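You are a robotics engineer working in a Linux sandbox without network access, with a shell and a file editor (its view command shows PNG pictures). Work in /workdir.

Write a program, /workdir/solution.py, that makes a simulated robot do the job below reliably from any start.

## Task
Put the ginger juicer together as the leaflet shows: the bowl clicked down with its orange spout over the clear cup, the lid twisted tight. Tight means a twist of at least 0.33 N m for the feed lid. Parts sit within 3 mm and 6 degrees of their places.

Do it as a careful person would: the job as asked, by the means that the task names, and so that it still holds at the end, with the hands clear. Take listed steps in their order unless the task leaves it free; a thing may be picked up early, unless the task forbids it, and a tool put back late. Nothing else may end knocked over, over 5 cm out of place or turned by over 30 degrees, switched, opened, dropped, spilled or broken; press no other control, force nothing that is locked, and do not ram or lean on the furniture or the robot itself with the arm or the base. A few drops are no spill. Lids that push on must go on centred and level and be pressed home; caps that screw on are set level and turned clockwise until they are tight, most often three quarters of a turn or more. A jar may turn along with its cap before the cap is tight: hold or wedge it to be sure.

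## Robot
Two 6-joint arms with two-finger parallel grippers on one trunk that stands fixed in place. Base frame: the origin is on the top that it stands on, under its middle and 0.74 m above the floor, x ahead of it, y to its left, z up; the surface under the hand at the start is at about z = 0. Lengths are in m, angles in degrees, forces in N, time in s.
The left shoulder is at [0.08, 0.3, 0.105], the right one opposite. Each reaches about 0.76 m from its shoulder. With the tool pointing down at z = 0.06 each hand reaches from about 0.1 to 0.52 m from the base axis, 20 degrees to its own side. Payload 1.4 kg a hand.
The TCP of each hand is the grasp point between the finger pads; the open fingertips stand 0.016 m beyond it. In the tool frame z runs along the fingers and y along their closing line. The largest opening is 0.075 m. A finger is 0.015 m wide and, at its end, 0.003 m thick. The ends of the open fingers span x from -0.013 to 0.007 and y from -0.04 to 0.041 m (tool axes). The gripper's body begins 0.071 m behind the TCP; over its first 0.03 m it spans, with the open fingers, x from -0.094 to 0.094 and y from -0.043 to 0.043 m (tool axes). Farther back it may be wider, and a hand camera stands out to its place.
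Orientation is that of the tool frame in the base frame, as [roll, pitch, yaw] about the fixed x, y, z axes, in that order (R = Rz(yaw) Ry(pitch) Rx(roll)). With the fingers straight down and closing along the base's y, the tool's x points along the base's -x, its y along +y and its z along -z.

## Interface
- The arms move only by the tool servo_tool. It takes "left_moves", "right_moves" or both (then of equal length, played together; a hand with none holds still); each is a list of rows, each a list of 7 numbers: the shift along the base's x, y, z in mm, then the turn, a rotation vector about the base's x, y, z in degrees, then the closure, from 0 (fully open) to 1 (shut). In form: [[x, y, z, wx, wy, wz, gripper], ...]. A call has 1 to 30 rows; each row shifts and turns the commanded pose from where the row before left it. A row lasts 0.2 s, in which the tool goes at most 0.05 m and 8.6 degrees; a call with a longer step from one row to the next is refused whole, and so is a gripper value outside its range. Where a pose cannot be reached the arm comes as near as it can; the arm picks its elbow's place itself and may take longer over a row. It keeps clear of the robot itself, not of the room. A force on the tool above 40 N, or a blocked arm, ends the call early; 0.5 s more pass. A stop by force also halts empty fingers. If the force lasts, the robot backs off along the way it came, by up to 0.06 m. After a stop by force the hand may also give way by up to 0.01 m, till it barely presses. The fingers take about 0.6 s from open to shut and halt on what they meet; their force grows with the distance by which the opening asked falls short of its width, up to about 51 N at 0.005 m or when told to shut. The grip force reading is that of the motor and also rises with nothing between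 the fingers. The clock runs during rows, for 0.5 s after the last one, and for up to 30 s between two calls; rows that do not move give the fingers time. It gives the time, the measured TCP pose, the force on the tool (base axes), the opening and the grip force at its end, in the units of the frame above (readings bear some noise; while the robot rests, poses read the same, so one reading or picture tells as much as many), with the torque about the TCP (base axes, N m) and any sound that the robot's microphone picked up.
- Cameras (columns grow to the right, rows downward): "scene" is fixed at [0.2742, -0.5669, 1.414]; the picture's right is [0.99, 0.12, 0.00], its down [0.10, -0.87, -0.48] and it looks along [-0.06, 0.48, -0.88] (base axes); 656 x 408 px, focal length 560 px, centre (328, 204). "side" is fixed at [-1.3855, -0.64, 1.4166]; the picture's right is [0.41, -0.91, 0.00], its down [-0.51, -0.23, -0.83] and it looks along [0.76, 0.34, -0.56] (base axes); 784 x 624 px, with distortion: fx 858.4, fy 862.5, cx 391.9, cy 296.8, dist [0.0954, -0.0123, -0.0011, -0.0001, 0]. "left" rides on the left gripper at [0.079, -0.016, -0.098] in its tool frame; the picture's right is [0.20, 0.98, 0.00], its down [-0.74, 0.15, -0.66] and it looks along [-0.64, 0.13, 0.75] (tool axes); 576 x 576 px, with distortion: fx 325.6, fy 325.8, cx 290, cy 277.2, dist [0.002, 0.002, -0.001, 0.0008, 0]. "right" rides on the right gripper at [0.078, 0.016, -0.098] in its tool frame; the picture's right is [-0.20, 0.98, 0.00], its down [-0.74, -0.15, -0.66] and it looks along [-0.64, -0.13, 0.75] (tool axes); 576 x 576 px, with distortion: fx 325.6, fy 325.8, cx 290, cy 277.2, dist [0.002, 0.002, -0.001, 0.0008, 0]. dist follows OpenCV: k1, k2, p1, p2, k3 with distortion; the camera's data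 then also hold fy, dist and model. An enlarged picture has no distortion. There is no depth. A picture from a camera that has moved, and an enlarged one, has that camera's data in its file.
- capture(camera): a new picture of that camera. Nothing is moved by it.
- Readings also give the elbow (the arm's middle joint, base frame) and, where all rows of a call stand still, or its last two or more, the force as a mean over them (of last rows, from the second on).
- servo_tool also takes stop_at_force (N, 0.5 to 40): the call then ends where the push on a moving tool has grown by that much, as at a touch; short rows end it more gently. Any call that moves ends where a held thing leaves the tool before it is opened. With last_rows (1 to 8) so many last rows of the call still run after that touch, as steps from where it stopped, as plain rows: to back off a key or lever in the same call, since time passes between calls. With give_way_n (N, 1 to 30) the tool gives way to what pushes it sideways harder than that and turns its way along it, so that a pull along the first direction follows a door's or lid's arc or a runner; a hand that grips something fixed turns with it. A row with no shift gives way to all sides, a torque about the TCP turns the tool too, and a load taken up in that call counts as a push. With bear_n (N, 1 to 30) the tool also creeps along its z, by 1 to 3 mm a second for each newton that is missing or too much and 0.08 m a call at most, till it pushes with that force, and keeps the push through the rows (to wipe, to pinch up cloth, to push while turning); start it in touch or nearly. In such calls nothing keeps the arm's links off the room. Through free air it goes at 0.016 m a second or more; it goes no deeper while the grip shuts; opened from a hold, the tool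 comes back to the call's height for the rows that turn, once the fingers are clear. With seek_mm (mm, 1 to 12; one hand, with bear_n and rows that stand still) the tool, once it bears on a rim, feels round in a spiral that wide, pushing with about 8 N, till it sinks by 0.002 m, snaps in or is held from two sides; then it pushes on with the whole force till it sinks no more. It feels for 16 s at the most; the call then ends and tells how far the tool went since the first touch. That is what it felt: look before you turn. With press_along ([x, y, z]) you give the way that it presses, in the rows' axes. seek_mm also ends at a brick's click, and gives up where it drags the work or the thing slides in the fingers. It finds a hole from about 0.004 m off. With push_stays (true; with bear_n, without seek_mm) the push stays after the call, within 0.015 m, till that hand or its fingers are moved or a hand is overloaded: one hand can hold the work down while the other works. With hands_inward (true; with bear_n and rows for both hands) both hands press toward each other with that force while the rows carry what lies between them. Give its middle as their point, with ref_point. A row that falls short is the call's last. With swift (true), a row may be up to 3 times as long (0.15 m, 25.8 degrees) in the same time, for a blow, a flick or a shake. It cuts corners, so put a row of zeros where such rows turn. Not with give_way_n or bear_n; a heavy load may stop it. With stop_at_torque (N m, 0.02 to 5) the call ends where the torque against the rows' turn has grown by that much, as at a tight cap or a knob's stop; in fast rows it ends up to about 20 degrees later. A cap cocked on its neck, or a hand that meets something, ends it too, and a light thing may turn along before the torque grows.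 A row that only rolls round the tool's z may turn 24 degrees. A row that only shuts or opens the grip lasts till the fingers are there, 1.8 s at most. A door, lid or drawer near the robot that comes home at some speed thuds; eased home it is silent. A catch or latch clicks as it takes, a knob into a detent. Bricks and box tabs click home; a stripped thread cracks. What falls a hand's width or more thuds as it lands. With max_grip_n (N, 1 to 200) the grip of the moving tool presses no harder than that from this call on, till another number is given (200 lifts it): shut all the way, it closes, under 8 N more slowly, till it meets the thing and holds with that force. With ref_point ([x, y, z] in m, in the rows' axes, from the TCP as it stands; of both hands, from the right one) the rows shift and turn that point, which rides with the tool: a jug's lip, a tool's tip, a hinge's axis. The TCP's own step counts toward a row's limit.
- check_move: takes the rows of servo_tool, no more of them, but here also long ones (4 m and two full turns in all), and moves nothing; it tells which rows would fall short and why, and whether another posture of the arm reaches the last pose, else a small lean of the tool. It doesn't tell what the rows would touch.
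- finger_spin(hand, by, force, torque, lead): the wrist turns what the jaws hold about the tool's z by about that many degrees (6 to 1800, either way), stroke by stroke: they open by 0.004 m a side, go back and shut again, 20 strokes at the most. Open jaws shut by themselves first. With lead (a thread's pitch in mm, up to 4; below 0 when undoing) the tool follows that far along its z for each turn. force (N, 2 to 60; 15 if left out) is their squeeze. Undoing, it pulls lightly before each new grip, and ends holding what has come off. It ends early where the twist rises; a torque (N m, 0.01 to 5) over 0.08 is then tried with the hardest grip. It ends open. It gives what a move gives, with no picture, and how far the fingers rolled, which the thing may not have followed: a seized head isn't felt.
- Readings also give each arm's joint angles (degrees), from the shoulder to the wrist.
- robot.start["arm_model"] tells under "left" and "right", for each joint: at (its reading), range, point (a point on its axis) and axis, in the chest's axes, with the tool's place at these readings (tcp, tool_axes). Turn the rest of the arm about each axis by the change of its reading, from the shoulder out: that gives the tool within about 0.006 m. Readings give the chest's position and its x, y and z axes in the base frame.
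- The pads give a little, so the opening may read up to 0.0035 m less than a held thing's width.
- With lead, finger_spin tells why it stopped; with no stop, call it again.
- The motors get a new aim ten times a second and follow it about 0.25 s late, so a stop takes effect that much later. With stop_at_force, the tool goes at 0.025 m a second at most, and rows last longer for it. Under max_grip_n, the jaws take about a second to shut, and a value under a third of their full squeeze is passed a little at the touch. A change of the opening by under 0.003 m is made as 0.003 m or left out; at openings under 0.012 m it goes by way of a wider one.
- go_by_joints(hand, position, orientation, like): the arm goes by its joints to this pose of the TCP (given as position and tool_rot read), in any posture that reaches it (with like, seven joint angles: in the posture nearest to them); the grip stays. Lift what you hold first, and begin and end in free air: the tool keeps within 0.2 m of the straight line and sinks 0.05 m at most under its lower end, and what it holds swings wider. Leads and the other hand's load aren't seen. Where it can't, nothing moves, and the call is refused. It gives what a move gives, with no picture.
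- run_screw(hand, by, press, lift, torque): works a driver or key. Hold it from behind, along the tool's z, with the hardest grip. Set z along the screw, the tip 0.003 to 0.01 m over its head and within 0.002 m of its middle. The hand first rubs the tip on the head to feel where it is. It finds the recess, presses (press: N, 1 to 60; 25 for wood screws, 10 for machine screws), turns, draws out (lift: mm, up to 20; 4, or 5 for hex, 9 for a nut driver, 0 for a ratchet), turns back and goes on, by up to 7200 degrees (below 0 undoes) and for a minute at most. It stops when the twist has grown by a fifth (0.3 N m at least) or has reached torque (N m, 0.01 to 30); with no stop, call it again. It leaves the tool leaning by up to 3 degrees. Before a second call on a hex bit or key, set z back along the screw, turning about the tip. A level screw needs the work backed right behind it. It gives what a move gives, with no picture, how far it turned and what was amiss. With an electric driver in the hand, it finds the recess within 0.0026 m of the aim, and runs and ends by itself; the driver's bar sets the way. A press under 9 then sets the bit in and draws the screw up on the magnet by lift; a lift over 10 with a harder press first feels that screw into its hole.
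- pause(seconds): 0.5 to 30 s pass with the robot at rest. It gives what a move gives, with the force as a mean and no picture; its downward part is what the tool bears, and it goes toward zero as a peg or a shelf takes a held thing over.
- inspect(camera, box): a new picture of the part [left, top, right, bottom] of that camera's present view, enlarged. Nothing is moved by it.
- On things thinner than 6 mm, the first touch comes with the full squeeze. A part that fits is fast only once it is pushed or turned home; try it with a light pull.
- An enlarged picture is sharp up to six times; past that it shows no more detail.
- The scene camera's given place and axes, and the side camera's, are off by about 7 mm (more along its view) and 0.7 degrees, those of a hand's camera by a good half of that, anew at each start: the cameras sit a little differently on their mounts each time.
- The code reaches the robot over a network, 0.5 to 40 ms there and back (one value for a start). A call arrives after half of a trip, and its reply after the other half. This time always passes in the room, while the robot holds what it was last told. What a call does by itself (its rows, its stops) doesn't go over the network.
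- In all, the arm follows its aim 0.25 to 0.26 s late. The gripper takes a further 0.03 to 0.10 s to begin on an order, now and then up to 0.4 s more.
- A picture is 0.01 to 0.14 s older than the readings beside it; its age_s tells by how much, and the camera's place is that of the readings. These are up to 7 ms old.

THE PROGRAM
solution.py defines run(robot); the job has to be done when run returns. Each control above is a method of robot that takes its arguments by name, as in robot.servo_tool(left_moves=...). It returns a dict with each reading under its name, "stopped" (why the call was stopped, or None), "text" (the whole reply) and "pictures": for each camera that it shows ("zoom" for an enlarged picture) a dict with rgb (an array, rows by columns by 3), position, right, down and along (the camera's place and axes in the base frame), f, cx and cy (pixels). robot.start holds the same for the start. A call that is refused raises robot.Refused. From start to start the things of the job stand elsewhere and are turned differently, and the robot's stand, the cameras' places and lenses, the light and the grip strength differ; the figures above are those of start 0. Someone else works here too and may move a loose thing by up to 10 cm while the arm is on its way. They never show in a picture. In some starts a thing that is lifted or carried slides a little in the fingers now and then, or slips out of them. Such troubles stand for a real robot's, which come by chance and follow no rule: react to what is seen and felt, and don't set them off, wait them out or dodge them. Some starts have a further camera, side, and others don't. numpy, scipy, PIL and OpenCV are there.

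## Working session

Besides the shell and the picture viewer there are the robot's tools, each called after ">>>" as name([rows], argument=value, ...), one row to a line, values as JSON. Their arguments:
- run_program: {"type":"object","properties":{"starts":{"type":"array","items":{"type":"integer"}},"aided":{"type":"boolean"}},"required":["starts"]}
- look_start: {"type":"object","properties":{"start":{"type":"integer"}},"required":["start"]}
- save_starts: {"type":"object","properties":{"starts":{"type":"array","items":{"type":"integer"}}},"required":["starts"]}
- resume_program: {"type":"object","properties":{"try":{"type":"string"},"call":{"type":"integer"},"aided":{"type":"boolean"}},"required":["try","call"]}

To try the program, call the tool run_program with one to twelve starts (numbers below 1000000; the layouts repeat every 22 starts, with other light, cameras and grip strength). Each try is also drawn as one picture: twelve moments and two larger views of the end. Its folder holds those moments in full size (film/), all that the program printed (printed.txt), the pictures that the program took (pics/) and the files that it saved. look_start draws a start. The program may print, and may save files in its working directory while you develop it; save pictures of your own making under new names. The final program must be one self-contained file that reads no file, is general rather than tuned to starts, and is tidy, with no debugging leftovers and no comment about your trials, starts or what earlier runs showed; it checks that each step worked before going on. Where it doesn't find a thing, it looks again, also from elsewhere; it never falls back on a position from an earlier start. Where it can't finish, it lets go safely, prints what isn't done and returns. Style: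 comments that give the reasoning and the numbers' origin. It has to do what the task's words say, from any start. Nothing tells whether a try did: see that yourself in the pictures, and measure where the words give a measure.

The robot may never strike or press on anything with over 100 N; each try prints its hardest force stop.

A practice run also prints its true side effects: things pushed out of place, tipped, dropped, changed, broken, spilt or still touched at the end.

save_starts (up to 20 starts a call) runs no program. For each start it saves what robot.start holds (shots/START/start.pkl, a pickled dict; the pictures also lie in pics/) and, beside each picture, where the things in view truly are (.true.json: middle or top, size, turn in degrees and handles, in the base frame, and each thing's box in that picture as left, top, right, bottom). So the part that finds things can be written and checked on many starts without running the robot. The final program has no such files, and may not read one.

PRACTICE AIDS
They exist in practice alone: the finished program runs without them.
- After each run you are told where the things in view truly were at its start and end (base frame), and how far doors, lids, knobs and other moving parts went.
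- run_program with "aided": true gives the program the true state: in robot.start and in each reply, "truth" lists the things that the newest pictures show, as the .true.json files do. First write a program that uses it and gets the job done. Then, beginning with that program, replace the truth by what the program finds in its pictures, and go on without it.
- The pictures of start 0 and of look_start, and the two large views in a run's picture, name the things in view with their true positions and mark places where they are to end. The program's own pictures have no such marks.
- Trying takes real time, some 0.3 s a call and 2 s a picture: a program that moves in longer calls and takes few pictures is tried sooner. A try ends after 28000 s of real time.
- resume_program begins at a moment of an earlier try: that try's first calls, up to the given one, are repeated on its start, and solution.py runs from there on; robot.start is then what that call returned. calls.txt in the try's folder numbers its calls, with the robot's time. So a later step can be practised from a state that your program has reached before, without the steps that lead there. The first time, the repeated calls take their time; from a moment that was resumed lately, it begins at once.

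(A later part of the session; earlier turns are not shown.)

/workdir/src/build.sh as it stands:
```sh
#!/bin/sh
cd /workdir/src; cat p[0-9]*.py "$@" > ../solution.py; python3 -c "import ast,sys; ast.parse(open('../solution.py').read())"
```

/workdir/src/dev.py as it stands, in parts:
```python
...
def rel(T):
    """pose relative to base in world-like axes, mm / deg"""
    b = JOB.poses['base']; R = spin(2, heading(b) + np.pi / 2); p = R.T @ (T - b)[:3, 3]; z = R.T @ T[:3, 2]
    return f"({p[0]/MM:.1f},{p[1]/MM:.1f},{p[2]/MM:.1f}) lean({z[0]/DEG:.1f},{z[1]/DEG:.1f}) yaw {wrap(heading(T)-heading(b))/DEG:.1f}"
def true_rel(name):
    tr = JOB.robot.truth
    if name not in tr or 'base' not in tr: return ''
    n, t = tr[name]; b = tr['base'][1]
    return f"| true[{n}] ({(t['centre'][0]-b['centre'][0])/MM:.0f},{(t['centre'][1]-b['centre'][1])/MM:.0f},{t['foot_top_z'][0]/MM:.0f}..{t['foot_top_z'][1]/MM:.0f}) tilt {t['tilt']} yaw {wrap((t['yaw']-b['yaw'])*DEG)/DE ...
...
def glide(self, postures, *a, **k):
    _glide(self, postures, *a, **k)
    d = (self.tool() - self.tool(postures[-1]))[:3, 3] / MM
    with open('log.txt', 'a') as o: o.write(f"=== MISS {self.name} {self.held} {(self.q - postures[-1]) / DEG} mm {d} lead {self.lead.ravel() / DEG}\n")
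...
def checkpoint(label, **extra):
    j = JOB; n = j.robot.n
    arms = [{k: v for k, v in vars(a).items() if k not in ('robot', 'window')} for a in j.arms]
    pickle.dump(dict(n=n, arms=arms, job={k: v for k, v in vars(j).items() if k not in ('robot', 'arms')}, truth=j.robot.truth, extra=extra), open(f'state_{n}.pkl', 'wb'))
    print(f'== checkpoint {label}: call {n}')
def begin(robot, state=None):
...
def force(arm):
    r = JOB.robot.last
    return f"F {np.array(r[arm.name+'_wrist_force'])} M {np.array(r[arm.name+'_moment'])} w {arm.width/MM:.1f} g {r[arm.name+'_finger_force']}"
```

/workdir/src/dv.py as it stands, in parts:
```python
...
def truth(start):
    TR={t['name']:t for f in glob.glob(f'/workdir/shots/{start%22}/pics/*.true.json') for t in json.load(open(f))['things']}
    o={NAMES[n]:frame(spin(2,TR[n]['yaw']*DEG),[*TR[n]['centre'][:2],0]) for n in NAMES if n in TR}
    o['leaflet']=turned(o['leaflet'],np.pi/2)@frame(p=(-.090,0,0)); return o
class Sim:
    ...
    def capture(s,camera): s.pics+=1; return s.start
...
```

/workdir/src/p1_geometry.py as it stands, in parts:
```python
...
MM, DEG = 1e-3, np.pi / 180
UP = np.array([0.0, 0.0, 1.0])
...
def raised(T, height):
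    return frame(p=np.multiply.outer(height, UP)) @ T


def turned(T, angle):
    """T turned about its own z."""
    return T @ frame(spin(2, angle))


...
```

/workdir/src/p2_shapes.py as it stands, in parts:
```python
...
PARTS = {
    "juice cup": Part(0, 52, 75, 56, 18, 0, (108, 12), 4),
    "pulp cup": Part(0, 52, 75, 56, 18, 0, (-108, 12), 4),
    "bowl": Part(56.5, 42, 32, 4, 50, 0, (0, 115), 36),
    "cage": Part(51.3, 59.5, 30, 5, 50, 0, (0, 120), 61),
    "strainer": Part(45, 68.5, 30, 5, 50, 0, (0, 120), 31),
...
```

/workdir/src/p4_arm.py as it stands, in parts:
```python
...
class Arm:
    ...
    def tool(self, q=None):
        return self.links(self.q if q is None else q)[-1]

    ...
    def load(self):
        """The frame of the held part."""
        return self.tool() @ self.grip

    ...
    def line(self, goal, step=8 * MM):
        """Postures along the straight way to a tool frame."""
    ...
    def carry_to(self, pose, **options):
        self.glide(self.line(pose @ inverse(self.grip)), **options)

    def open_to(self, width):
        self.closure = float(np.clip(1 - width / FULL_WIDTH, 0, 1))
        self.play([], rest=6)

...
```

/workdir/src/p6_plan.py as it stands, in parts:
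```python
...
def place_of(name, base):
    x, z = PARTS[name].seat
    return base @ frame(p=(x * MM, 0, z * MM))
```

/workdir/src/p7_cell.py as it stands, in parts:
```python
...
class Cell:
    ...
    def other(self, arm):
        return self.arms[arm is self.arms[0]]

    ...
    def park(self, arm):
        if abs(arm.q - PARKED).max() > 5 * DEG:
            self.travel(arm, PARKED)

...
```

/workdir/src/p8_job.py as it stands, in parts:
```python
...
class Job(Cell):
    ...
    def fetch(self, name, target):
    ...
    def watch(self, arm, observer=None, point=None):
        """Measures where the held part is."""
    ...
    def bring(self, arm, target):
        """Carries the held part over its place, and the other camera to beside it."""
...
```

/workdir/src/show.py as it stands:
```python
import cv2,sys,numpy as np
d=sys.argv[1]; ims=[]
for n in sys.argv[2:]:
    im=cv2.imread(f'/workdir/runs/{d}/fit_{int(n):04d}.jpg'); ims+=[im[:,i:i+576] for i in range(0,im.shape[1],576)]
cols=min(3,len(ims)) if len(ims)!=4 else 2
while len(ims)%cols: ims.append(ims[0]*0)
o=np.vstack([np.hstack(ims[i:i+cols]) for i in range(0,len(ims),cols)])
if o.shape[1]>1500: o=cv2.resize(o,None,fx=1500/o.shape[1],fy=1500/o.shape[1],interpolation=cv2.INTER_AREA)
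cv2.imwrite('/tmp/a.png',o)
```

```bash
cd /workdir/runs; grep -h "MISS" 018_start25/log.txt 020_start25/log.txt 021_start25/log.txt 023_start25/log.txt | cut -c10-200 | head -70
```

```text
right None [ 0.22 -0.4   0.73 -0.14  0.34  0.31] mm [-1.56 -2.31 -1.3 ] lead [-0.33 -0.7  -0.8  -0.85 -0.62 -0.52  0.33  0.7   0.8   0.85  0.62  0.52]
right None [-1.11 -0.79  0.45  0.28 -0.72 -0.37] mm [-4.53  0.22 -0.71] lead [-0.33 -0.7  -0.8  -0.85 -0.62 -0.52  0.33  0.7   0.8   0.85  0.62  0.52]
left None [ 0.1  -0.27  0.86  0.    0.47  0.11] mm [-0.43  1.87 -3.97] lead [-0.33 -0.7  -0.8  -0.85 -0.62 -0.52  0.33  0.7   0.8   0.85  0.62  0.52]
left None [-0.02 -0.55  0.93 -0.69  0.28 -0.26] mm [-1.1   0.66 -3.6 ] lead [-0.33 -0.7  -0.8  -0.85 -0.62 -0.52  0.33  0.7   0.8   0.85  0.62  0.52]
left None [ 0.29 -0.29  0.32 -0.01 -0.05  0.54] mm [-2.27 -0.56  0.18] lead [-0.33 -0.7  -0.8  -0.85 -0.62 -0.52  0.33  0.7   0.8   0.85  0.62  0.52]
left None [-0.1  -0.67  0.67 -0.28 -0.24  0.01] mm [-1.16 -1.25 -0.92] lead [-0.33 -0.7  -0.8  -0.85 -0.62 -0.52  0.33  0.7   0.8   0.85  0.62  0.52]
right None [-0.17 -0.04  0.1   0.06 -0.44 -0.27] mm [-0.58 -0.66 -0.48] lead [-0.33 -0.7  -0.8  -0.85 -0.62 -0.52  0.33  0.7   0.8   0.85  0.62  0.52]
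right None [ 0.   -0.11  0.27 -0.04 -0.32  0.22] mm [-1.2  -0.22 -1.03] lead [-0.33 -0.7  -0.8  -0.85 -0.62 -0.52  0.33  0.7   0.8   0.85  0.62  0.52]
right None [ 0.42 -0.14  0.23  0.19 -0.17  0.29] mm [-3.06 -0.28 -0.88] lead [-0.33 -0.68 -0.83 -0.92 -0.62 -0.52  0.33  0.75  0.72  0.82  0.62  0.52]
right None [ 0.14  0.35 -0.04  0.   -0.2  -0.  ] mm [-1.15  0.59 -1.53] lead [-0.33 -0.73 -0.83 -0.92 -0.59 -0.52  0.33  0.63  0.73  0.82  0.69  0.52]
right juice cup [-0.06 -0.16  0.59  0.16 -0.21 -0.13] mm [-1.25 -2.53 -2.66] lead [-0.33 -0.71 -1.03 -0.94 -0.59 -0.52  0.33  0.68  0.65  0.76  0.69  0.52]
right juice cup [ 0.03 -0.27  0.26 -0.16  0.18  0.31] mm [-0.47 -0.57  0.26] lead [-0.33 -0.71 -1.03 -0.94 -0.59 -0.52  0.33  0.68  0.65  0.76  0.69  0.52]
left None [ 0.59 -0.14  0.2  -0.1   0.42  0.26] mm [-1.57 -0.33 -0.3 ] lead [-0.33 -0.7  -0.8  -0.85 -0.62 -0.52  0.33  0.7   0.8   0.85  0.62  0.52]
right juice cup [ 0.34  0.43 -0.25  0.45  0.18  0.1 ] mm [-1.74  0.71 -1.68] lead [-0.33 -0.77 -1.   -1.1  -0.59 -0.52  0.33  0.53  0.73  0.7   0.69  0.52]
right juice cup [ 0.01  0.3  -0.13  0.15  0.27  0.05] mm [ 0.37 -0.6  -1.35] lead [-0.33 -0.88 -0.98 -1.15 -0.68 -0.52  0.33  0.49  0.78  0.67  0.65  0.52]
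right juice cup [0.24 0.24 0.03 0.01 0.47 0.09] mm [-0.41 -0.08 -1.82] lead [-0.42 -0.96 -0.98 -1.16 -0.85 -0.55  0.29  0.45  0.77  0.67  0.58  0.51]
right juice cup [ 0.07 -0.47  0.15 -0.04  0.15 -0.14] mm [-0.24 -0.23  1.83] lead [-0.44 -0.89 -1.   -1.14 -0.9  -0.55  0.28  0.61  0.72  0.68  0.56  0.51]
right None [ 0.03 -0.19 -0.32  0.26  0.06 -0.04] mm [-0.23 -0.15  2.48] lead [-0.44 -0.89 -0.89 -1.18 -0.9  -0.55  0.28  0.61  0.76  0.59  0.56  0.51]
left None [-0.4  -0.01  0.95 -0.51 -0.59 -0.14] mm [ 0.99  0.74 -4.31] lead [-0.33 -0.7  -0.8  -0.85 -0.62 -0.52  0.33  0.7   0.8   0.85  0.62  0.52]
right None [-0.65 -0.39 -0.53  0.56 -0.59 -0.28] mm [-2.98  0.9   3.06] lead [-0.44 -0.89 -0.89 -1.18 -0.9  -0.55  0.28  0.61  0.76  0.59  0.56  0.51]
left None [ 0.16 -0.27  0.51 -0.22  0.27  0.45] mm [-1.15  1.05 -1.12] lead [-0.33 -0.7  -0.8  -0.85 -0.62 -0.52  0.33  0.7   0.8   0.85  0.62  0.52]
left None [-0.22 -0.43  1.13 -0.6  -0.14 -0.17] mm [-1.61 -0.14 -2.85] lead [-0.33 -0.7  -0.8  -0.85 -0.62 -0.52  0.33  0.7   0.8   0.85  0.62  0.52]
right None [-0.7  -0.67  0.65  0.13 -0.39 -0.46] mm [-5.28  0.1   0.11] lead [-0.44 -0.89 -0.89 -1.18 -0.9  -0.55  0.28  0.61  0.76  0.59  0.56  0.51]
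left None [ 0.12 -0.27 -0.08 -0.59  0.33  0.15] mm [ 0.75 -1.96  2.5 ] lead [-0.33 -0.7  -0.8  -0.85 -0.62 -0.52  0.33  0.7   0.8   0.85  0.62  0.52]
left None [ 0.29 -0.78  1.43 -0.83  0.18  0.13] mm [-2.12  1.71 -1.04] lead [-0.33 -0.7  -0.8  -0.85 -0.62 -0.52  0.33  0.7   0.8   0.85  0.62  0.52]
left None [-0.04  0.49  0.82 -0.71 -0.03  0.11] mm [ 0.13  0.7  -7.65] lead [-0.33 -0.77 -0.9  -0.6  -0.62 -0.52  0.33  0.53  0.56  0.96  0.62  0.52]
left None [0.35 0.37 0.11 0.02 0.1  0.19] mm [-2.73  0.69 -3.68] lead [-0.45 -0.9  -0.92 -0.61 -0.66 -0.52  0.28  0.47  0.52  0.95  0.6   0.52]
left pulp cup [ 0.06 -0.42  1.09 -0.29 -0.29 -0.02] mm [-1.57  2.51 -2.72] lead [-0.45 -0.9  -1.17 -0.57 -0.66 -0.52  0.28  0.47  0.41  1.05  0.6   0.52]
left pulp cup [-0.06 -0.5   0.62  0.01  0.48  0.4 ] mm [-2.18  2.3  -1.27] lead [-0.45 -0.9  -1.17 -0.57 -0.66 -0.52  0.28  0.47  0.41  1.05  0.6   0.52]
right None [-0.01 -0.17 -0.16 -0.23 -0.48 -0.14] mm [-1.19  1.18  1.7 ] lead [-0.44 -0.89 -0.89 -1.18 -0.9  -0.55  0.28  0.61  0.76  0.59  0.56  0.51]
left pulp cup [ 0.04 -0.7   0.53 -0.18  0.37  0.11] mm [-1.36  1.3   0.33] lead [-0.45 -0.9  -1.25 -0.51 -0.79 -0.52  0.28  0.47  0.23  1.08  0.55  0.52]
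left pulp cup [ 0.07 -0.52  0.27  0.03  0.38  0.19] mm [-1.1   1.02  0.64] lead [-0.48 -0.9  -1.29 -0.52 -0.92 -0.52  0.27  0.47  0.13  1.07  0.49  0.52]
left pulp cup [ 0.04 -0.44  0.05 -0.06  0.26  0.25] mm [0.16 0.39 1.59] lead [-0.48 -0.84 -1.29 -0.5  -0.92 -0.61  0.27  0.63  0.11  1.08  0.49  0.48]
left pulp cup [ 0.12 -0.43  0.02  0.32 -0.01 -0.13] mm [-1.3  -0.22  1.66] lead [-0.48 -0.77 -1.3  -0.61 -0.92 -0.61  0.27  0.78  0.11  1.04  0.49  0.48]
left None [-0.26 -0.26  0.53  0.08  0.04 -0.09] mm [-1.54  2.04 -1.65] lead [-0.48 -0.73 -1.48 -0.62 -0.92 -0.61  0.27  0.87  0.03  1.01  0.49  0.48]
right None [-0.49 -0.66  0.6  -0.34 -0.69 -0.22] mm [-2.22  0.3   1.25] lead [-0.44 -0.89 -0.89 -1.18 -0.9  -0.55  0.28  0.61  0.76  0.59  0.56  0.51]
left None [-0.77 -0.21 -0.21  0.13 -0.86 -0.66] mm [-2.84  1.47  2.29] lead [-0.48 -0.73 -1.48 -0.62 -0.92 -0.61  0.27  0.87  0.03  1.01  0.49  0.48]
left None [-0.43 -0.2   0.2  -0.1  -0.36 -0.08] mm [-0.54  1.04  0.1 ] lead [-0.48 -0.73 -1.48 -0.62 -0.92 -0.61  0.27  0.87  0.03  1.01  0.49  0.48]
left None [-0.2  -0.57  0.87 -0.31 -0.21  0.13] mm [-2.32  0.42 -1.33] lead [-0.48 -0.73 -1.48 -0.62 -0.92 -0.61  0.27  0.87  0.03  1.01  0.49  0.48]
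left None [-0.35 -0.15 -0.1  -0.01 -0.27 -0.07] mm [0.75 1.04 1.38] lead [-0.48 -0.73 -1.47 -0.61 -0.92 -0.61  0.27  0.87  0.07  1.01  0.49  0.48]
left None [-0.08 -0.43  0.29 -0.32  0.08  0.09] mm [0.09 0.58 0.85] lead [-0.46 -0.67 -1.51 -0.5  -0.93 -0.61  0.29  1.02 -0.03  1.06  0.46  0.48]
left bowl [-0.09  0.1   0.77  0.99 -0.22  0.19] mm [-6.61 -0.07 -4.93] lead [-0.46 -0.68 -1.75 -0.61 -0.93 -0.61  0.29  0.98 -0.14  0.81  0.46  0.48]
left bowl [-0.07  0.16  0.76  0.32 -0.88  0.37] mm [-3.58  0.78 -5.  ] lead [-0.46 -0.68 -1.75 -0.61 -0.93 -0.61  0.29  0.98 -0.14  0.81  0.46  0.48]
right None [-0.38 -0.53 -0.28  0.75 -0.25 -0.78] mm [-2.06 -1.17  2.42] lead [-0.44 -0.89 -0.89 -1.18 -0.9  -0.55  0.28  0.61  0.76  0.59  0.56  0.51]
left bowl [ 0.18  0.43  0.47  0.52 -0.4   0.32] mm [-3.39  0.47 -5.31] lead [-0.46 -0.83 -1.83 -0.79 -0.87 -0.61  0.29  0.92 -0.31  0.73  0.6   0.48]
left bowl [-0.05  0.23  0.39  0.05 -0.59  0.42] mm [-1.82 -0.37 -3.33] lead [-0.46 -0.91 -1.88 -0.81 -0.78 -0.67  0.29  0.89 -0.44  0.73  0.81  0.34]
left bowl [ 0.15  0.15  0.4  -0.15 -0.09  0.17] mm [-1.15 -0.59 -2.8 ] lead [-0.46 -0.97 -1.94 -0.75 -0.77 -0.67  0.29  0.86 -0.58  0.75  0.84  0.34]
left bowl [ 0.05  0.28 -0.18  0.32 -0.02  0.71] mm [-0.91 -0.27 -1.03] lead [-0.46 -1.07 -1.92 -0.87 -0.77 -0.91  0.29  0.82 -0.52  0.7   0.84  0.23]
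left bowl [ 0.01  0.01  0.22 -0.11  0.04  0.46] mm [-0.37 -0.05 -1.07] lead [-0.46 -1.07 -1.95 -0.83 -0.77 -1.07  0.29  0.82 -0.6   0.72  0.84  0.16]
left bowl [ 0.07  0.07  0.29 -0.25 -0.17 -0.03] mm [-0.55 -0.69 -1.64] lead [-0.46 -1.09 -1.99 -0.74 -0.77 -1.06  0.29  0.81 -0.7   0.76  0.84  0.17]
left bowl [ 0.07  0.03  0.11 -0.09  0.16  0.01] mm [ 0.04 -0.01 -0.71] lead [-0.46 -1.09 -2.01 -0.71 -0.77 -1.06  0.29  0.81 -0.73  0.77  0.84  0.17]
left bowl [ 0.15  0.09  0.15 -0.05 -0.32  0.3 ] mm [-1.73 -1.07 -1.29] lead [-0.46 -1.09 -2.01 -0.71 -0.77 -1.06  0.29  0.81 -0.73  0.77  0.84  0.17]
left bowl [ 0.03  0.13  0.1  -0.03 -0.38  0.2 ] mm [-1.16 -0.78 -1.18] lead [-0.46 -1.09 -2.01 -0.71 -0.77 -1.06  0.29  0.81 -0.73  0.77  0.84  0.17]
left bowl [-0.07  0.04  0.14  0.12 -0.38  0.2 ] mm [-1.2   0.2  -1.04] lead [-0.46 -1.09 -2.01 -0.71 -0.77 -1.06  0.29  0.81 -0.73  0.77  0.84  0.17]
left bowl [-0.05  0.16  0.17  0.17 -0.47  0.21] mm [-1.59  0.12 -1.88] lead [-0.46 -1.09 -2.01 -0.71 -0.77 -1.06  0.29  0.81 -0.73  0.77  0.84  0.17]
left bowl [-0.06  0.36  0.32 -0.08 -0.52  0.12] mm [-1.17 -0.46 -3.55] lead [-0.46 -1.09 -2.01 -0.71 -0.77 -1.06  0.29  0.81 -0.73  0.77  0.84  0.17]
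left bowl [-0.26  0.32  0.24  0.03 -0.73  0.12] mm [-0.82  0.1  -2.96] lead [-0.46 -1.09 -2.01 -0.71 -0.77 -1.06  0.29  0.81 -0.73  0.77  0.84  0.17]
left None [ 0.04 -0.62  0.33 -0.8  -0.12  0.06] mm [ 0.14 -1.29  2.83] lead [-0.46 -1.   -2.12 -0.6  -0.77 -1.06  0.29  1.03 -0.78  1.01  0.84  0.17]
left None [ 0.26 -0.77  0.65 -0.96 -0.03 -0.02] mm [-0.71 -1.74  2.22] lead [-0.56 -0.89 -2.35 -0.5  -0.76 -1.06  0.25  1.27 -0.88  1.26  0.85  0.17]
left None [ 0.28 -0.19 -0.6  -0.33  0.14  0.08] mm [ 1.46 -3.43  4.72] lead [-0.56 -0.83 -2.26 -0.38 -0.76 -1.06  0.25  1.3  -0.67  1.31  0.85  0.17]
left None [ 0.24  0.85 -1.34  0.65 -0.05 -0.09] mm [ 1.18 -3.3   1.51] lead [-0.56 -0.83 -2.26 -0.38 -0.76 -1.06  0.25  1.3  -0.67  1.31  0.85  0.17]
left None [ 0.25  0.42 -0.75  0.17  0.04  0.04] mm [ 0.79 -2.82  1.41] lead [-0.56 -0.83 -2.26 -0.38 -0.76 -1.06  0.25  1.3  -0.67  1.31  0.85  0.17]
left None [ 0.29  0.39 -0.51  0.16  0.05 -0.03] mm [ 0.01 -2.29  0.28] lead [-0.56 -0.83 -2.26 -0.38 -0.76 -1.06  0.25  1.3  -0.67  1.31  0.85  0.17]
left None [ 0.28  0.23 -0.01  0.04 -0.02 -0.07] mm [-1.19 -1.27 -1.35] lead [-0.56 -0.83 -2.26 -0.38 -0.76 -1.06  0.25  1.3  -0.67  1.31  0.85  0.17]
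left None [ 0.33  0.18  0.25  0.02 -0.01  0.04] mm [-2.17 -0.84 -2.49] lead [-0.56 -0.83 -2.26 -0.38 -0.76 -1.06  0.25  1.3  -0.67  1.31  0.85  0.17]
left None [ 0.32  0.64  0.51  0.17 -0.26 -0.06] mm [-3.56 -0.27 -6.74] lead [-0.56 -0.83 -2.26 -0.38 -0.76 -1.06  0.25  1.3  -0.67  1.31  0.85  0.17]
left None [ 0.35  1.09  0.56  0.2  -0.3  -0.17] mm [-3.74 -0.32 -9.67] lead [-0.56 -0.83 -2.26 -0.38 -0.76 -1.06  0.25  1.3  -0.67  1.31  0.85  0.17]
left None [ 0.41  1.17  0.73  0.17 -0.43 -0.14] mm [ -4.71  -0.49 -11.01] lead [-0.56 -0.83 -2.26 -0.38 -0.76 -1.06  0.25  1.3  -0.67  1.31  0.85  0.17]
left None [ 0.1  -0.2   0.14 -0.4   0.46 -0.14] mm [ 1.2  -0.02  0.78] lead [-0.59 -0.8  -2.31 -0.32 -0.76 -1.06  0.24  1.37 -0.69  1.45  0.85  0.17]
```

```bash
cd /workdir/src; cat > x2.py <<'E'
def peek(job, obs, *names):
    job.robot.capture(camera=obs.name)
    for n in names: print('     ', n, true_rel(n), job.robot.truth[n][1]['centre'])
def run(robot):
    job, extra = begin(robot, '/workdir/runs/023_start25/state_249.pkl')
    job.poses['bowl'] = extra['target']; job.mounted.append('bowl')
    for name, hs in (('cage', (79, 71, 65, 56, 40, 20, 8, 2.5)), ('strainer', (80, 60, 45, 36, 26, 16, 9, 2.5)), ('auger', (80, 60, 45, 36, 28, 22, 14, 6, 0))):
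        target = place_of(name, job.poses['base'])
        arm = job.fetch(name, target); print(force(arm))
        target = job.bring(arm, target); obs = job.other(arm)
        checkpoint(name + ' over', target=target)
        for h in hs:
            arm.carry_to(raised(target, h * MM), learn=h > 25); print('h', h, rel(arm.load()), force(arm))
            job.watch(arm, obs, raised(target, PARTS[name].mouth * MM)[:3, 3] + 0.02 * UP)
        arm.held = None; arm.open_to(PARTS[name].opening * MM); peek(job, obs, name)
        arm.glide(arm.line(raised(arm.tool(), 0.04))); peek(job, obs, name)
        job.poses[name] = target; job.mounted.append(name)
        job.park(obs); job.park(arm)
        checkpoint(name)
E
./build.sh dev.py x2.py
```

```text
(no output)
```

>>> resume_program(try="023_start25", call=249, aided=true)

```text
start 25: the program ran to its end; ended at 750 s after 182 calls; force stops 0; side effects: none; picture: runs/024_start25/film.png
truly, at the start (base frame, m): pulp cup middle [0.102, -0.172, 0.04], turned -23.0 degrees; juice cup middle [0.161, 0.034, 0.04], turned -139.0 degrees; wiper cage middle [0.253, 0.343, 0.035], turned 155.0 degrees; cone strainer middle [0.27, -0.205, 0.04], turned -90.0 degrees; juicer auger middle [0.464, -0.098, 0.041], turned -85.0 degrees; juicer pusher middle [0.155, 0.16, 0.042], turned -96.0 degrees; juicer bowl middle [0.418, 0.3, 0.033], turned -82.0 degrees; feed lid middle [0.419, -0.233, 0.05], turned -67.0 degrees; drip pan middle [0.281, -0.496, 0.015], turned -65.0 degrees; cross bar middle [0.44, -0.52, 0.012], turned -87.0 degrees; juicer base middle [0.33, 0.045, 0.076], turned -90.0 degrees; juicer leaflet middle [0.619, 0.045, 0.133], turned -90.0 degrees; honey press frame middle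 [0.33, -0.705, 0.08], turned -90.0 degrees
truly, at the end (base frame, m): pulp cup middle [0.331, 0.151, 0.055], turned -3.0 degrees; juice cup middle [0.33, -0.063, 0.052], turned -67.0 degrees; wiper cage middle [0.329, 0.045, 0.155], turned 63.0 degrees; cone strainer middle [0.329, 0.045, 0.16], turned -81.0 degrees; juicer auger middle [0.33, 0.046, 0.186], turned -66.0 degrees; juicer pusher middle [0.155, 0.16, 0.042], turned -96.0 degrees; juicer bowl middle [0.33, 0.046, 0.148], turned -91.0 degrees; feed lid middle [0.419, -0.233, 0.05], turned -67.0 degrees; honey press frame middle [0.33, -0.705, 0.08], turned -90.0 degrees; drip pan middle [0.281, -0.496, 0.015], turned -65.0 degrees; walnut tray middle [0.22, 0.7, 0.014], turned -90.0 degrees; cross bar middle [0.44, -0.52, 0.012], turned -87.0 degrees; spindle rest middle [0.462, -0.735, 0.02], turned -90.0 degrees; honey press leaflet middle [0.619, -0.705, 0.133], turned -90.0 degrees; comb basket middle [0.3, -0.91, 0.04], turned -90.0 degrees; pressing plate middle [0.43, -0.905, 0.024], turned -90.0 degrees
 2 yaw 5
F [-7.6 -2.2 -6.1] M [ 0.06 -0.13 -0.01] w 16.8 g 50.2
== checkpoint auger over: call 387
h 80 (-2.5,-5.9,193.0) lean(1.5,1.8) yaw 109.7 F [3.4 5.5 4.6] M [-0.08  0.12  0.05] w 16.8 g 49.8
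  [391] watch auger (-4.2,-7.7,192.3) lean(1.9,2.1) yaw 109.7 sup 0.45/1.5 moved 2.6mm 0.5d base:0.56/0.4 | true[391] (-3,-7,189..276) tilt 4 yaw 26
h 60 (-2.9,-3.3,176.1) lean(1.2,1.4) yaw 110.0 F [6.3 5.  5.1] M [-0.06  0.09  0.04] w 16.8 g 50.0
  [395] watch auger (-3.3,-4.7,176.4) lean(1.6,1.7) yaw 110.0 sup 0.62/1.4 moved 1.5mm 0.6d base:0.56/0.4 | true[395] (-1,-4,174..260) tilt 3 yaw 26
h 45 (-2.6,-2.4,162.8) lean(0.7,0.9) yaw 110.0 F [6.4 5.1 4.6] M [-0.08  0.11  0.07] w 16.8 g 50.2
  [399] watch auger (-2.1,-2.9,162.7) lean(0.7,1.0) yaw 110.0 sup 0.65/1.4 moved 0.8mm 0.2d base:0.54/0.4 | true[399] (-1,-3,161..245) tilt 1 yaw 26
h 36 (-1.9,-1.9,155.9) lean(0.7,0.6) yaw 109.8 F [4.3 4.6 2.6] M [-0.1  -0.01  0.  ] w 16.8 g 49.7
  [403] watch auger (-1.7,-2.0,155.8) lean(0.6,0.7) yaw 109.9 sup 0.65/1.4 moved 0.3mm 0.2d base:0.53/0.5 | true[403] (-1,-2,154..238) tilt 1 yaw 26
h 28 (-1.1,-1.5,149.0) lean(0.5,0.6) yaw 109.9 F [5.2 6.  5.3] M [-0.09  0.08 -0.03] w 16.8 g 49.7
  [407] watch auger (-1.0,-1.7,148.8) lean(0.5,0.7) yaw 109.9 sup 0.73/1.4 moved 0.3mm 0.0d base:0.52/0.5 | true[407] (0,-1,148..231) tilt 1 yaw 26
h 22 (-0.1,0.1,144.8) lean(0.3,0.2) yaw 109.9 F [4.4 5.3 4.5] M [-0.13  0.09 -0.03] w 16.8 g 49.9
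  [411] watch auger (0.1,0.2,145.0) lean(-0.0,0.2) yaw 109.9 sup 0.74/1.4 moved 0.3mm 0.3d base:0.54/0.5 | true[411] (0,0,144..227) tilt 1 yaw 26
h 14 (0.7,-0.2,144.8) lean(-0.5,-0.6) yaw 109.9 F [3.5 4.7 5.1] M [-0.21  0.1  -0.06] w 16.8 g 50.4
  [415] watch auger (0.2,0.1,144.9) lean(-0.5,-0.6) yaw 109.9 sup 0.72/1.4 moved 0.6mm 0.1d base:0.54/0.5 | true[415] (0,0,144..227) tilt 0 yaw 26
h 6 (0.7,1.3,143.6) lean(-1.1,-1.4) yaw 109.9 F [-0.3  0.6 10.3] M [-0.47  0.25 -0.06] w 16.8 g 49.7
  [419] watch auger (0.2,0.1,144.8) lean(-0.6,-0.6) yaw 109.9 sup 0.71/1.4 moved 2.1mm 1.1d base:0.54/0.5 | true[419] (0,0,144..227) tilt 0 yaw 25
h 0 (0.7,1.6,144.4) lean(-1.6,-1.9) yaw 110.0 F [0.8 0.4 9.9] M [-0.48  0.25 -0.08] w 16.8 g 50.2
  [423] watch auger (0.1,0.1,144.8) lean(-0.9,-0.6) yaw 110.0 sup 0.70/1.4 moved 1.9mm 1.4d base:0.53/0.5 | true[423] (0,0,144..227) tilt 1 yaw 25
      auger | true[425] (0,1,143..228) tilt 1 yaw 24 [0.33, 0.046, 0.186]
      auger | true[427] (0,1,143..228) tilt 1 yaw 24 [0.33, 0.046, 0.186]
== checkpoint auger: call 431
```

```bash
cd /workdir/runs/024_start25; grep -v "^h " printed.txt | head -48 | cut -c1-200; cd ../../src; python3 show.py 024_start25 423 368 301
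```

```text
plan cage left 1.4782351689292987 35.00000000000003
  [257] look_again cage (-79.5,297.7,1.5) lean(-0.0,-0.2) yaw 89.6 sup 0.65/1.0 moved 2.0mm 0.2d  | true[257] (-77,298,0..70) tilt 0 yaw -115
  [262] take cage (-78.2,299.6,1.3) lean(-0.2,-0.6) yaw 89.6 sup 0.63/0.9 moved 2.7mm 0.6d  | true[262] (-77,298,0..70) tilt 0 yaw -115
width 3.5
  [267] watch cage (-79.3,303.3,118.8) lean(0.9,-1.1) yaw 89.7 sup 0.48/0.9 moved 4.1mm 1.1d  | true[267] (-78,300,117..189) tilt 1 yaw -119
F [-3.1 -0.6 -4.5] M [ 0.01 -0.08  0.1 ] w 3.5 g 50.3
== checkpoint cage over: call 271
  [275] watch cage (-1.2,0.6,198.5) lean(0.1,0.0) yaw -0.0 sup 0.65/1.7 moved 0.5mm 0.1d base:0.49/0.6 | true[275] (-1,0,198..269) tilt 0 yaw 151
  [279] watch cage (-1.2,0.4,191.0) lean(0.1,-0.0) yaw -0.2 sup 0.64/1.7 moved 0.9mm 0.1d base:0.48/0.6 | true[279] (-1,0,191..261) tilt 0 yaw 151
  [283] watch cage (-0.2,1.0,185.2) lean(-0.1,-0.2) yaw 0.2 sup 0.64/1.7 moved 0.4mm 0.0d base:0.50/0.6 | true[283] (0,0,185..256) tilt 0 yaw 151
  [287] watch cage (-0.0,-0.6,176.6) lean(-0.2,0.1) yaw -0.1 sup 0.60/1.7 moved 0.8mm 0.2d base:0.53/0.6 | true[287] (0,-1,177..247) tilt 0 yaw 151
  [291] watch cage (0.0,-0.7,160.2) lean(-0.1,-0.1) yaw -0.0 sup 0.58/1.7 moved 0.2mm 0.0d base:0.55/0.6 | true[291] (0,-1,160..231) tilt 0 yaw 151
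  [295] watch cage (-0.5,-0.7,140.1) lean(-0.1,0.1) yaw 0.0 sup 0.56/1.7 moved 0.7mm 0.1d base:0.55/0.7 | true[295] (0,-1,140..210) tilt 0 yaw 151
  [299] watch cage (-0.4,-0.7,128.2) lean(-0.1,0.1) yaw 0.0 sup 0.54/1.7 moved 0.8mm 0.1d base:0.63/0.6 | true[299] (0,-1,128..198) tilt 0 yaw 151
  [303] watch cage (-0.4,-1.1,122.6) lean(-0.0,0.2) yaw -0.1 sup 0.56/1.7 moved 0.4mm 0.1d base:0.57/0.7 | true[303] (0,-1,123..193) tilt 0 yaw 151
      cage | true[305] (0,-1,120..190) tilt 0 yaw 151 [0.33, 0.044, 0.155]
      cage | true[307] (0,-1,120..190) tilt 0 yaw 151 [0.33, 0.044, 0.155]
== checkpoint cage: call 311
plan strainer left 1.495207842971801 40.0
  [315] look_again strainer (-61.4,-252.6,-1.6) lean(-0.0,0.1) yaw 89.6 sup 0.60/1.0 moved 2.1mm 0.1d  | true[315] (-60,-250,0..80) tilt 0 yaw 0
  [315] look_again auger (133.5,-144.1,-0.7) lean(-0.0,0.0) yaw 89.6 sup 0.33/0.7 moved 1.2mm 0.0d  | true[315] (134,-143,0..82) tilt 0 yaw 5
  [315] look_again lid (87.5,-277.0,1.1) lean(0.0,-0.0) yaw 89.6 sup 0.70/1.0 moved 1.7mm 0.0d  | true[315] (89,-278,0..100) tilt 0 yaw 23
  [320] take strainer (-58.5,-249.6,1.2) lean(0.1,0.6) yaw 89.6 sup 0.59/1.0 moved 4.3mm 0.6d  | true[320] (-60,-250,0..80) tilt 0 yaw 0
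width 3.5
  [325] watch strainer (-59.0,-249.5,120.6) lean(0.2,0.5) yaw 89.5 sup 0.64/0.8 moved 3.5mm 0.1d  | true[325] (-61,-249,120..201) tilt 0 yaw -2
F [-3.8 12.8 -8.1] M [-0.15 -0.02 -0.02] w 3.5 g 50.0
== checkpoint strainer over: call 329
  [333] watch strainer (-2.8,-0.8,200.1) lean(-0.8,2.9) yaw 100.0 sup 0.67/1.6 moved 3.7mm 3.1d base:0.51/0.5 | true[333] (-4,1,197..282) tilt 3 yaw 8
  [337] watch strainer (-2.7,1.1,177.3) lean(0.5,-0.6) yaw 99.9 sup 0.62/1.6 moved 0.3mm 0.0d base:0.50/0.5 | true[337] (-2,1,176..258) tilt 1 yaw 8
  [341] watch strainer (-2.4,1.7,166.0) lean(-0.1,-0.1) yaw 100.2 sup 0.63/1.6 moved 1.0mm 0.1d base:0.53/0.6 | true[341] (-3,1,166..246) tilt 0 yaw 8
  [345] watch strainer (-1.6,0.4,157.6) lean(-0.2,0.0) yaw 99.8 sup 0.62/1.6 moved 0.4mm 0.2d base:0.52/0.6 | true[345] (-2,0,157..238) tilt 0 yaw 8
  [349] watch strainer (-0.6,-1.3,148.3) lean(-0.1,0.4) yaw 99.9 sup 0.60/1.6 moved 0.4mm 0.1d base:0.58/0.6 | true[349] (-1,-1,148..229) tilt 0 yaw 8
  [353] watch strainer (-0.6,-0.3,139.4) lean(-0.2,0.2) yaw 99.8 sup 0.53/1.5 moved 0.1mm 0.1d base:0.56/0.6 | true[353] (-1,-1,139..220) tilt 0 yaw 8
  [357] watch strainer (0.1,0.0,132.6) lean(-0.4,0.3) yaw 100.1 sup 0.48/1.5 moved 0.3mm 0.1d base:0.54/0.6 | true[357] (0,0,132..213) tilt 1 yaw 8
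  [361] watch strainer (0.6,-0.5,123.9) lean(-0.7,0.4) yaw 99.9 sup 0.45/1.4 moved 1.4mm 0.7d base:0.56/0.7 | true[361] (0,-1,124..205) tilt 0 yaw 8
      strainer | true[363] (0,-1,120..200) tilt 0 yaw 8 [0.33, 0.044, 0.16]
      strainer | true[365] (0,-1,120..200) tilt 0 yaw 8 [0.33, 0.044, 0.16]
== checkpoint strainer: call 369
plan auger right 1.2583051916579928 45.0
  [373] look_again auger (136.6,-140.0,-2.2) lean(-0.1,0.0) yaw 89.6 sup 0.45/1.0 moved 4.8mm 0.1d  | true[373] (134,-143,0..82) tilt 0 yaw 5
  [373] look_again lid (88.1,-277.0,0.9) lean(-0.1,0.0) yaw 89.6 sup 0.88/0.6 moved 1.2mm 0.1d  | true[373] (89,-278,0..100) tilt 0 yaw 23
  [378] take auger (134.2,-143.3,0.7) lean(-0.3,-0.0) yaw 89.6 sup 0.52/0.9 moved 4.2mm 0.3d  | true[378] (134,-143,0..82) tilt 0 yaw 5
width 16.799999999999997
  [383] watch auger (130.5,-145.1,109.9) lean(0.8,0.4) yaw 89.6 sup 0.55/0.8 moved 3.3mm 0.9d  | true[383] (128,-147,108..193) tilt 2 yaw 5
F [-7.6 -2.2 -6.1] M [ 0.06 -0.13 -0.01] w 16.8 g 50.2
== checkpoint auger over: call 387
  [391] watch auger (-4.2,-7.7,192.3) lean(1.9,2.1) yaw 109.7 sup 0.45/1.5 moved 2.6mm 0.5d base:0.56/0.4 | true[391] (-3,-7,189..276) tilt 4 yaw 26
  [395] watch auger (-3.3,-4.7,176.4) lean(1.6,1.7) yaw 110.0 sup 0.62/1.4 moved 1.5mm 0.6d base:0.56/0.4 | true[395] (-1,-4,174..260) tilt 3 yaw 26[ WARN:0@0.012] global loadsave.cpp:275 findDecoder imread_('/workdir/runs/024_start25/fit_0368.jpg'): can't open/read file: check file path/integrity
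Traceback (most recent call last):
  File "/workdir/src/show.py", line 4, in <module>
    im=cv2.imread(f'/workdir/runs/{d}/fit_{int(n):04d}.jpg'); ims+=[im[:,i:i+576] for i in range(0,im.shape[1],576)]
                                                                                                   ^^^^^^^^
AttributeError: 'NoneType' object has no attribute 'shape'
```

```bash
cd /workdir/src; python3 show.py 024_start25 423 303 378 383
```

```text
(no output)
```

View /tmp/a.png

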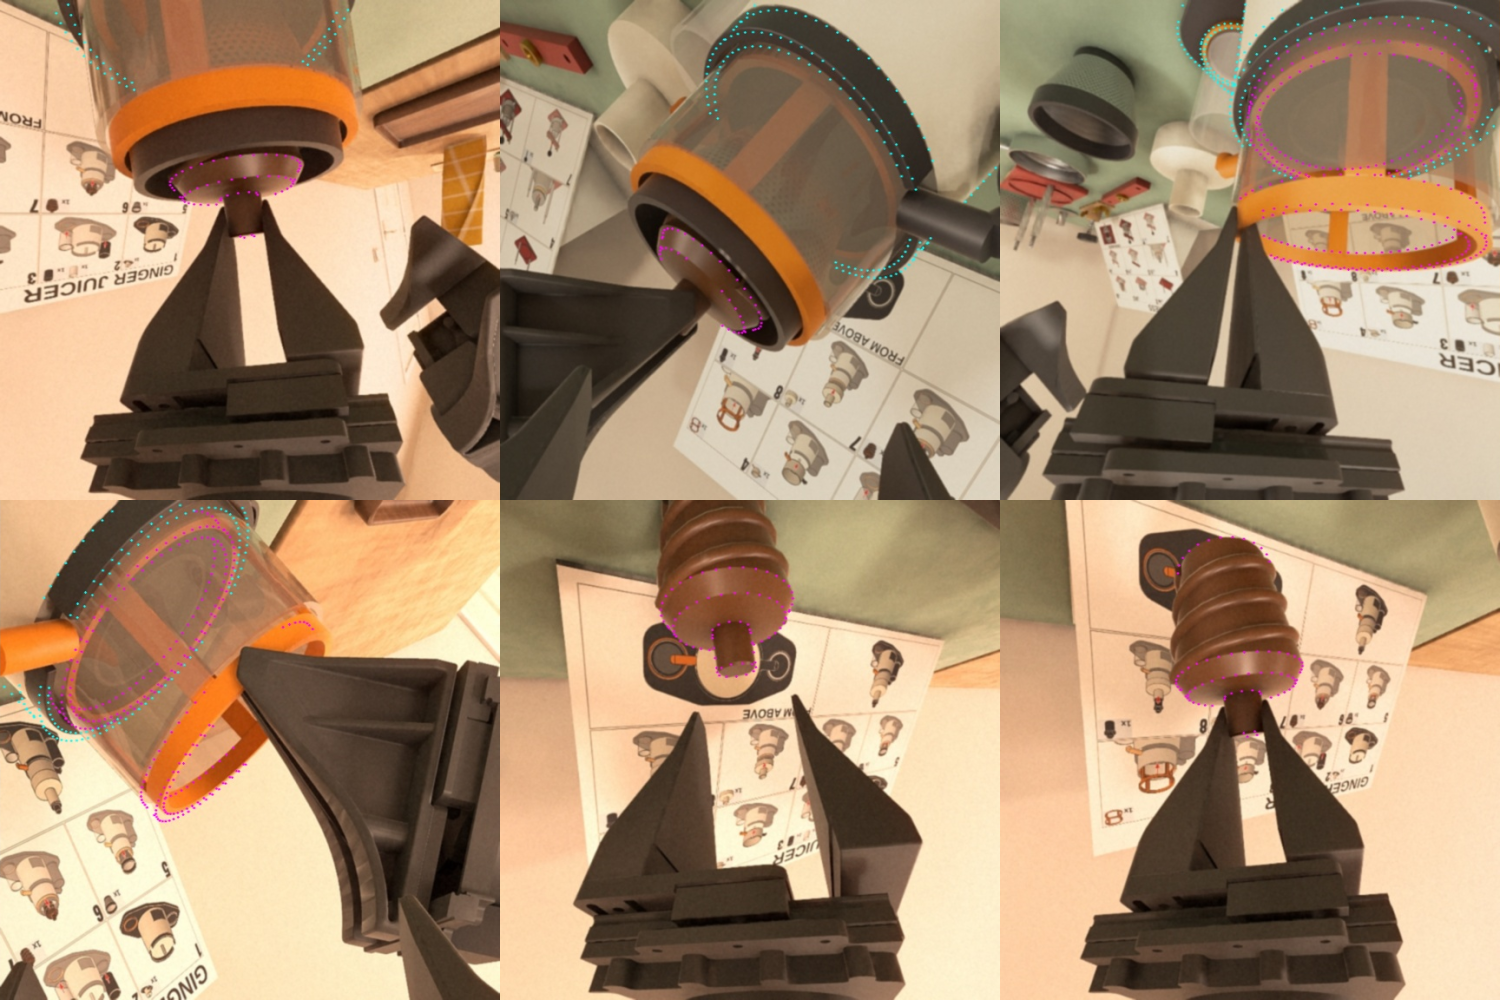

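```bash
cd /workdir/src; cat > x2.py <<'E'
def peek(job, obs, *names):
    job.robot.capture(camera=obs.name)
    for n in names: print('     ', n, true_rel(n), job.robot.truth[n][1]['centre'])
def run(robot):
    job, extra = begin(robot, '/workdir/runs/024_start25/state_387.pkl')
    name = 'auger'; arm = job.arms[1]; obs = job.other(arm); target = extra['target']
    pt = raised(target, PARTS[name].mouth * MM)[:3, 3] + 0.04 * UP
    for h in (80, 60, 45, 36, 28, 22):
        arm.carry_to(raised(target, h * MM), learn=h > 25)
        job.watch(arm, obs, pt)
    for a in range(0, 44, 4):
        arm.carry_to(turned(raised(target, 21 * MM), -a * DEG), learn=False, push=4); print('a', a, rel(arm.load()), force(arm))
        peek(job, obs, name)
        if arm.load()[2, 3] < 0.141: break
    t2 = turned(target, -a * DEG)
    for h in (12, 4, -3):
        arm.carry_to(raised(t2, h * MM), learn=False); print('h', h, rel(arm.load()), force(arm))
        job.watch(arm, obs, pt)
    arm.held = None; arm.open_to(PARTS[name].opening * MM); peek(job, obs, name)
    arm.glide(arm.line(raised(arm.tool(), 0.04))); peek(job, obs, name)
    job.poses[name] = target; job.mounted.append(name)
    job.park(obs); job.park(arm)
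    checkpoint(name)
E
./build.sh dev.py x2.py
```

```text
(no output)
```

>>> resume_program(try="024_start25", call=387, aided=true)

```text
start 25: the program ran to its end; ended at 759 s after 54 calls; force stops 0; side effects: none; picture: runs/025_start25/film.png
truly, at the start (base frame, m): pulp cup middle [0.102, -0.172, 0.04], turned -23.0 degrees; juice cup middle [0.161, 0.034, 0.04], turned -139.0 degrees; wiper cage middle [0.253, 0.343, 0.035], turned 155.0 degrees; cone strainer middle [0.27, -0.205, 0.04], turned -90.0 degrees; juicer auger middle [0.464, -0.098, 0.041], turned -85.0 degrees; juicer pusher middle [0.155, 0.16, 0.042], turned -96.0 degrees; juicer bowl middle [0.418, 0.3, 0.033], turned -82.0 degrees; feed lid middle [0.419, -0.233, 0.05], turned -67.0 degrees; drip pan middle [0.281, -0.496, 0.015], turned -65.0 degrees; cross bar middle [0.44, -0.52, 0.012], turned -87.0 degrees; juicer base middle [0.33, 0.045, 0.076], turned -90.0 degrees; juicer leaflet middle [0.619, 0.045, 0.133], turned -90.0 degrees; honey press frame middle [0.33, -0.705, 0.08], turned -90.0 degrees
truly, at the end (base frame, m): pulp cup middle [0.331, 0.151, 0.055], turned -3.0 degrees; juice cup middle [0.33, -0.063, 0.052], turned -67.0 degrees; wiper cage middle [0.329, 0.045, 0.155], turned 62.0 degrees; cone strainer middle [0.33, 0.045, 0.16], turned -81.0 degrees; juicer auger middle [0.33, 0.045, 0.165], turned -81.0 degrees; juicer pusher middle [0.155, 0.16, 0.042], turned -96.0 degrees; juicer bowl middle [0.33, 0.046, 0.148], turned -91.0 degrees; feed lid middle [0.419, -0.233, 0.05], turned -67.0 degrees; honey press frame middle [0.33, -0.705, 0.08], turned -90.0 degrees; drip pan middle [0.281, -0.496, 0.015], turned -65.0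 degrees; walnut tray middle [0.22, 0.7, 0.014], turned -90.0 degrees; cross bar middle [0.44, -0.52, 0.012], turned -87.0 degrees; spindle rest middle [0.462, -0.735, 0.02], turned -90.0 degrees; honey press leaflet middle [0.619, -0.705, 0.133], turned -90.0 degrees; comb basket middle [0.3, -0.91, 0.04], turned -90.0 degrees; pressing plate middle [0.43, -0.905, 0.024], turned -90.0 degrees
 (-3.9,-4.6,176.0) lean(1.7,1.6) yaw 109.9 sup 0.63/1.4 moved 1.6mm 0.7d base:0.55/0.4 | true[395] (-2,-4,173..259) tilt 3 yaw 26
  [399] watch auger (-1.7,-2.5,163.4) lean(0.8,1.0) yaw 110.1 sup 0.64/1.4 moved 0.4mm 0.1d base:0.54/0.4 | true[399] (0,-2,162..246) tilt 2 yaw 26
  [403] watch auger (-2.6,-2.4,155.9) lean(0.8,0.8) yaw 109.8 sup 0.65/1.4 moved 0.6mm 0.1d base:0.54/0.4 | true[403] (-1,-2,154..238) tilt 1 yaw 26
  [407] watch auger (-1.4,-1.2,148.5) lean(0.4,0.4) yaw 110.0 sup 0.71/1.4 moved 0.5mm 0.1d base:0.54/0.4 | true[407] (-1,-1,147..231) tilt 1 yaw 26
  [411] watch auger (0.2,0.1,145.1) lean(-0.3,-0.0) yaw 109.8 sup 0.74/1.4 moved 0.4mm 0.3d base:0.53/0.5 | true[411] (0,0,144..227) tilt 0 yaw 26
a 0 (0.3,-0.8,143.0) lean(-0.1,0.2) yaw 109.8 F [-3.9 -3.7 -2.1] M [ 0.12 -0.12 -0.08] w 16.8 g 50.4
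      auger | true[413] (0,0,144..227) tilt 0 yaw 26 [0.33, 0.045, 0.186]
a 4 (-0.7,-0.0,143.9) lean(0.0,-0.2) yaw 106.0 F [4.3 3.4 4.2] M [0.   0.04 0.14] w 16.8 g 50.1
      auger | true[415] (0,0,144..227) tilt 1 yaw 22 [0.33, 0.045, 0.185]
a 8 (-1.2,0.1,143.0) lean(0.4,-0.0) yaw 101.9 F [-3.2 -5.8 -3. ] M [ 0.08 -0.05  0.08] w 16.8 g 49.9
      auger | true[417] (0,0,144..227) tilt 1 yaw 18 [0.33, 0.045, 0.185]
a 12 (-1.2,-0.2,143.4) lean(0.3,-0.0) yaw 98.3 F [-1.1 -3.  -3.7] M [ 0.22 -0.16  0.07] w 16.8 g 49.6
      auger | true[419] (0,0,144..227) tilt 1 yaw 14 [0.33, 0.045, 0.185]
a 16 (-1.4,-0.6,133.6) lean(1.1,1.0) yaw 94.1 F [-0.6 -4.3 -4.4] M [ 0.22 -0.15  0.07] w 16.8 g 49.9
      auger | true[421] (1,0,134..218) tilt 2 yaw 10 [0.331, 0.045, 0.176]
h 12 (-0.2,0.0,132.9) lean(0.3,0.2) yaw 93.9 F [5.4 6.3 3.3] M [-0.08  0.1   0.06] w 16.8 g 50.4
  [425] watch auger (-0.5,0.4,133.1) lean(0.5,-0.1) yaw 93.9 sup 0.79/1.1 moved 0.5mm 0.4d base:0.53/0.5 | true[425] (0,0,132..215) tilt 1 yaw 10
h 4 (-0.3,0.1,125.4) lean(0.2,-0.2) yaw 94.2 F [5.8 6.4 4.1] M [-0.06  0.14  0.  ] w 16.8 g 50.4
  [429] watch auger (2.7,2.0,126.7) lean(0.3,-0.3) yaw 94.3 sup 0.34/0.6 moved 3.9mm 0.1d base:0.50/0.5 | true[429] (0,0,124..207) tilt 0 yaw 10
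h -3 (2.4,2.2,126.5) lean(-0.9,-0.9) yaw 93.8 F [5.7 5.6 4.9] M [-0.25  0.18  0.06] w 16.8 g 49.9
  [433] watch auger (3.3,2.4,126.8) lean(-1.1,-0.9) yaw 93.7 sup 0.37/0.6 moved 1.1mm 0.2d base:0.49/0.5 | true[433] (0,0,124..207) tilt 1 yaw 10
      auger | true[435] (0,0,124..206) tilt 0 yaw 9 [0.33, 0.045, 0.165]
      auger | true[437] (0,0,124..206) tilt 0 yaw 9 [0.33, 0.045, 0.165]
== checkpoint auger: call 441
```

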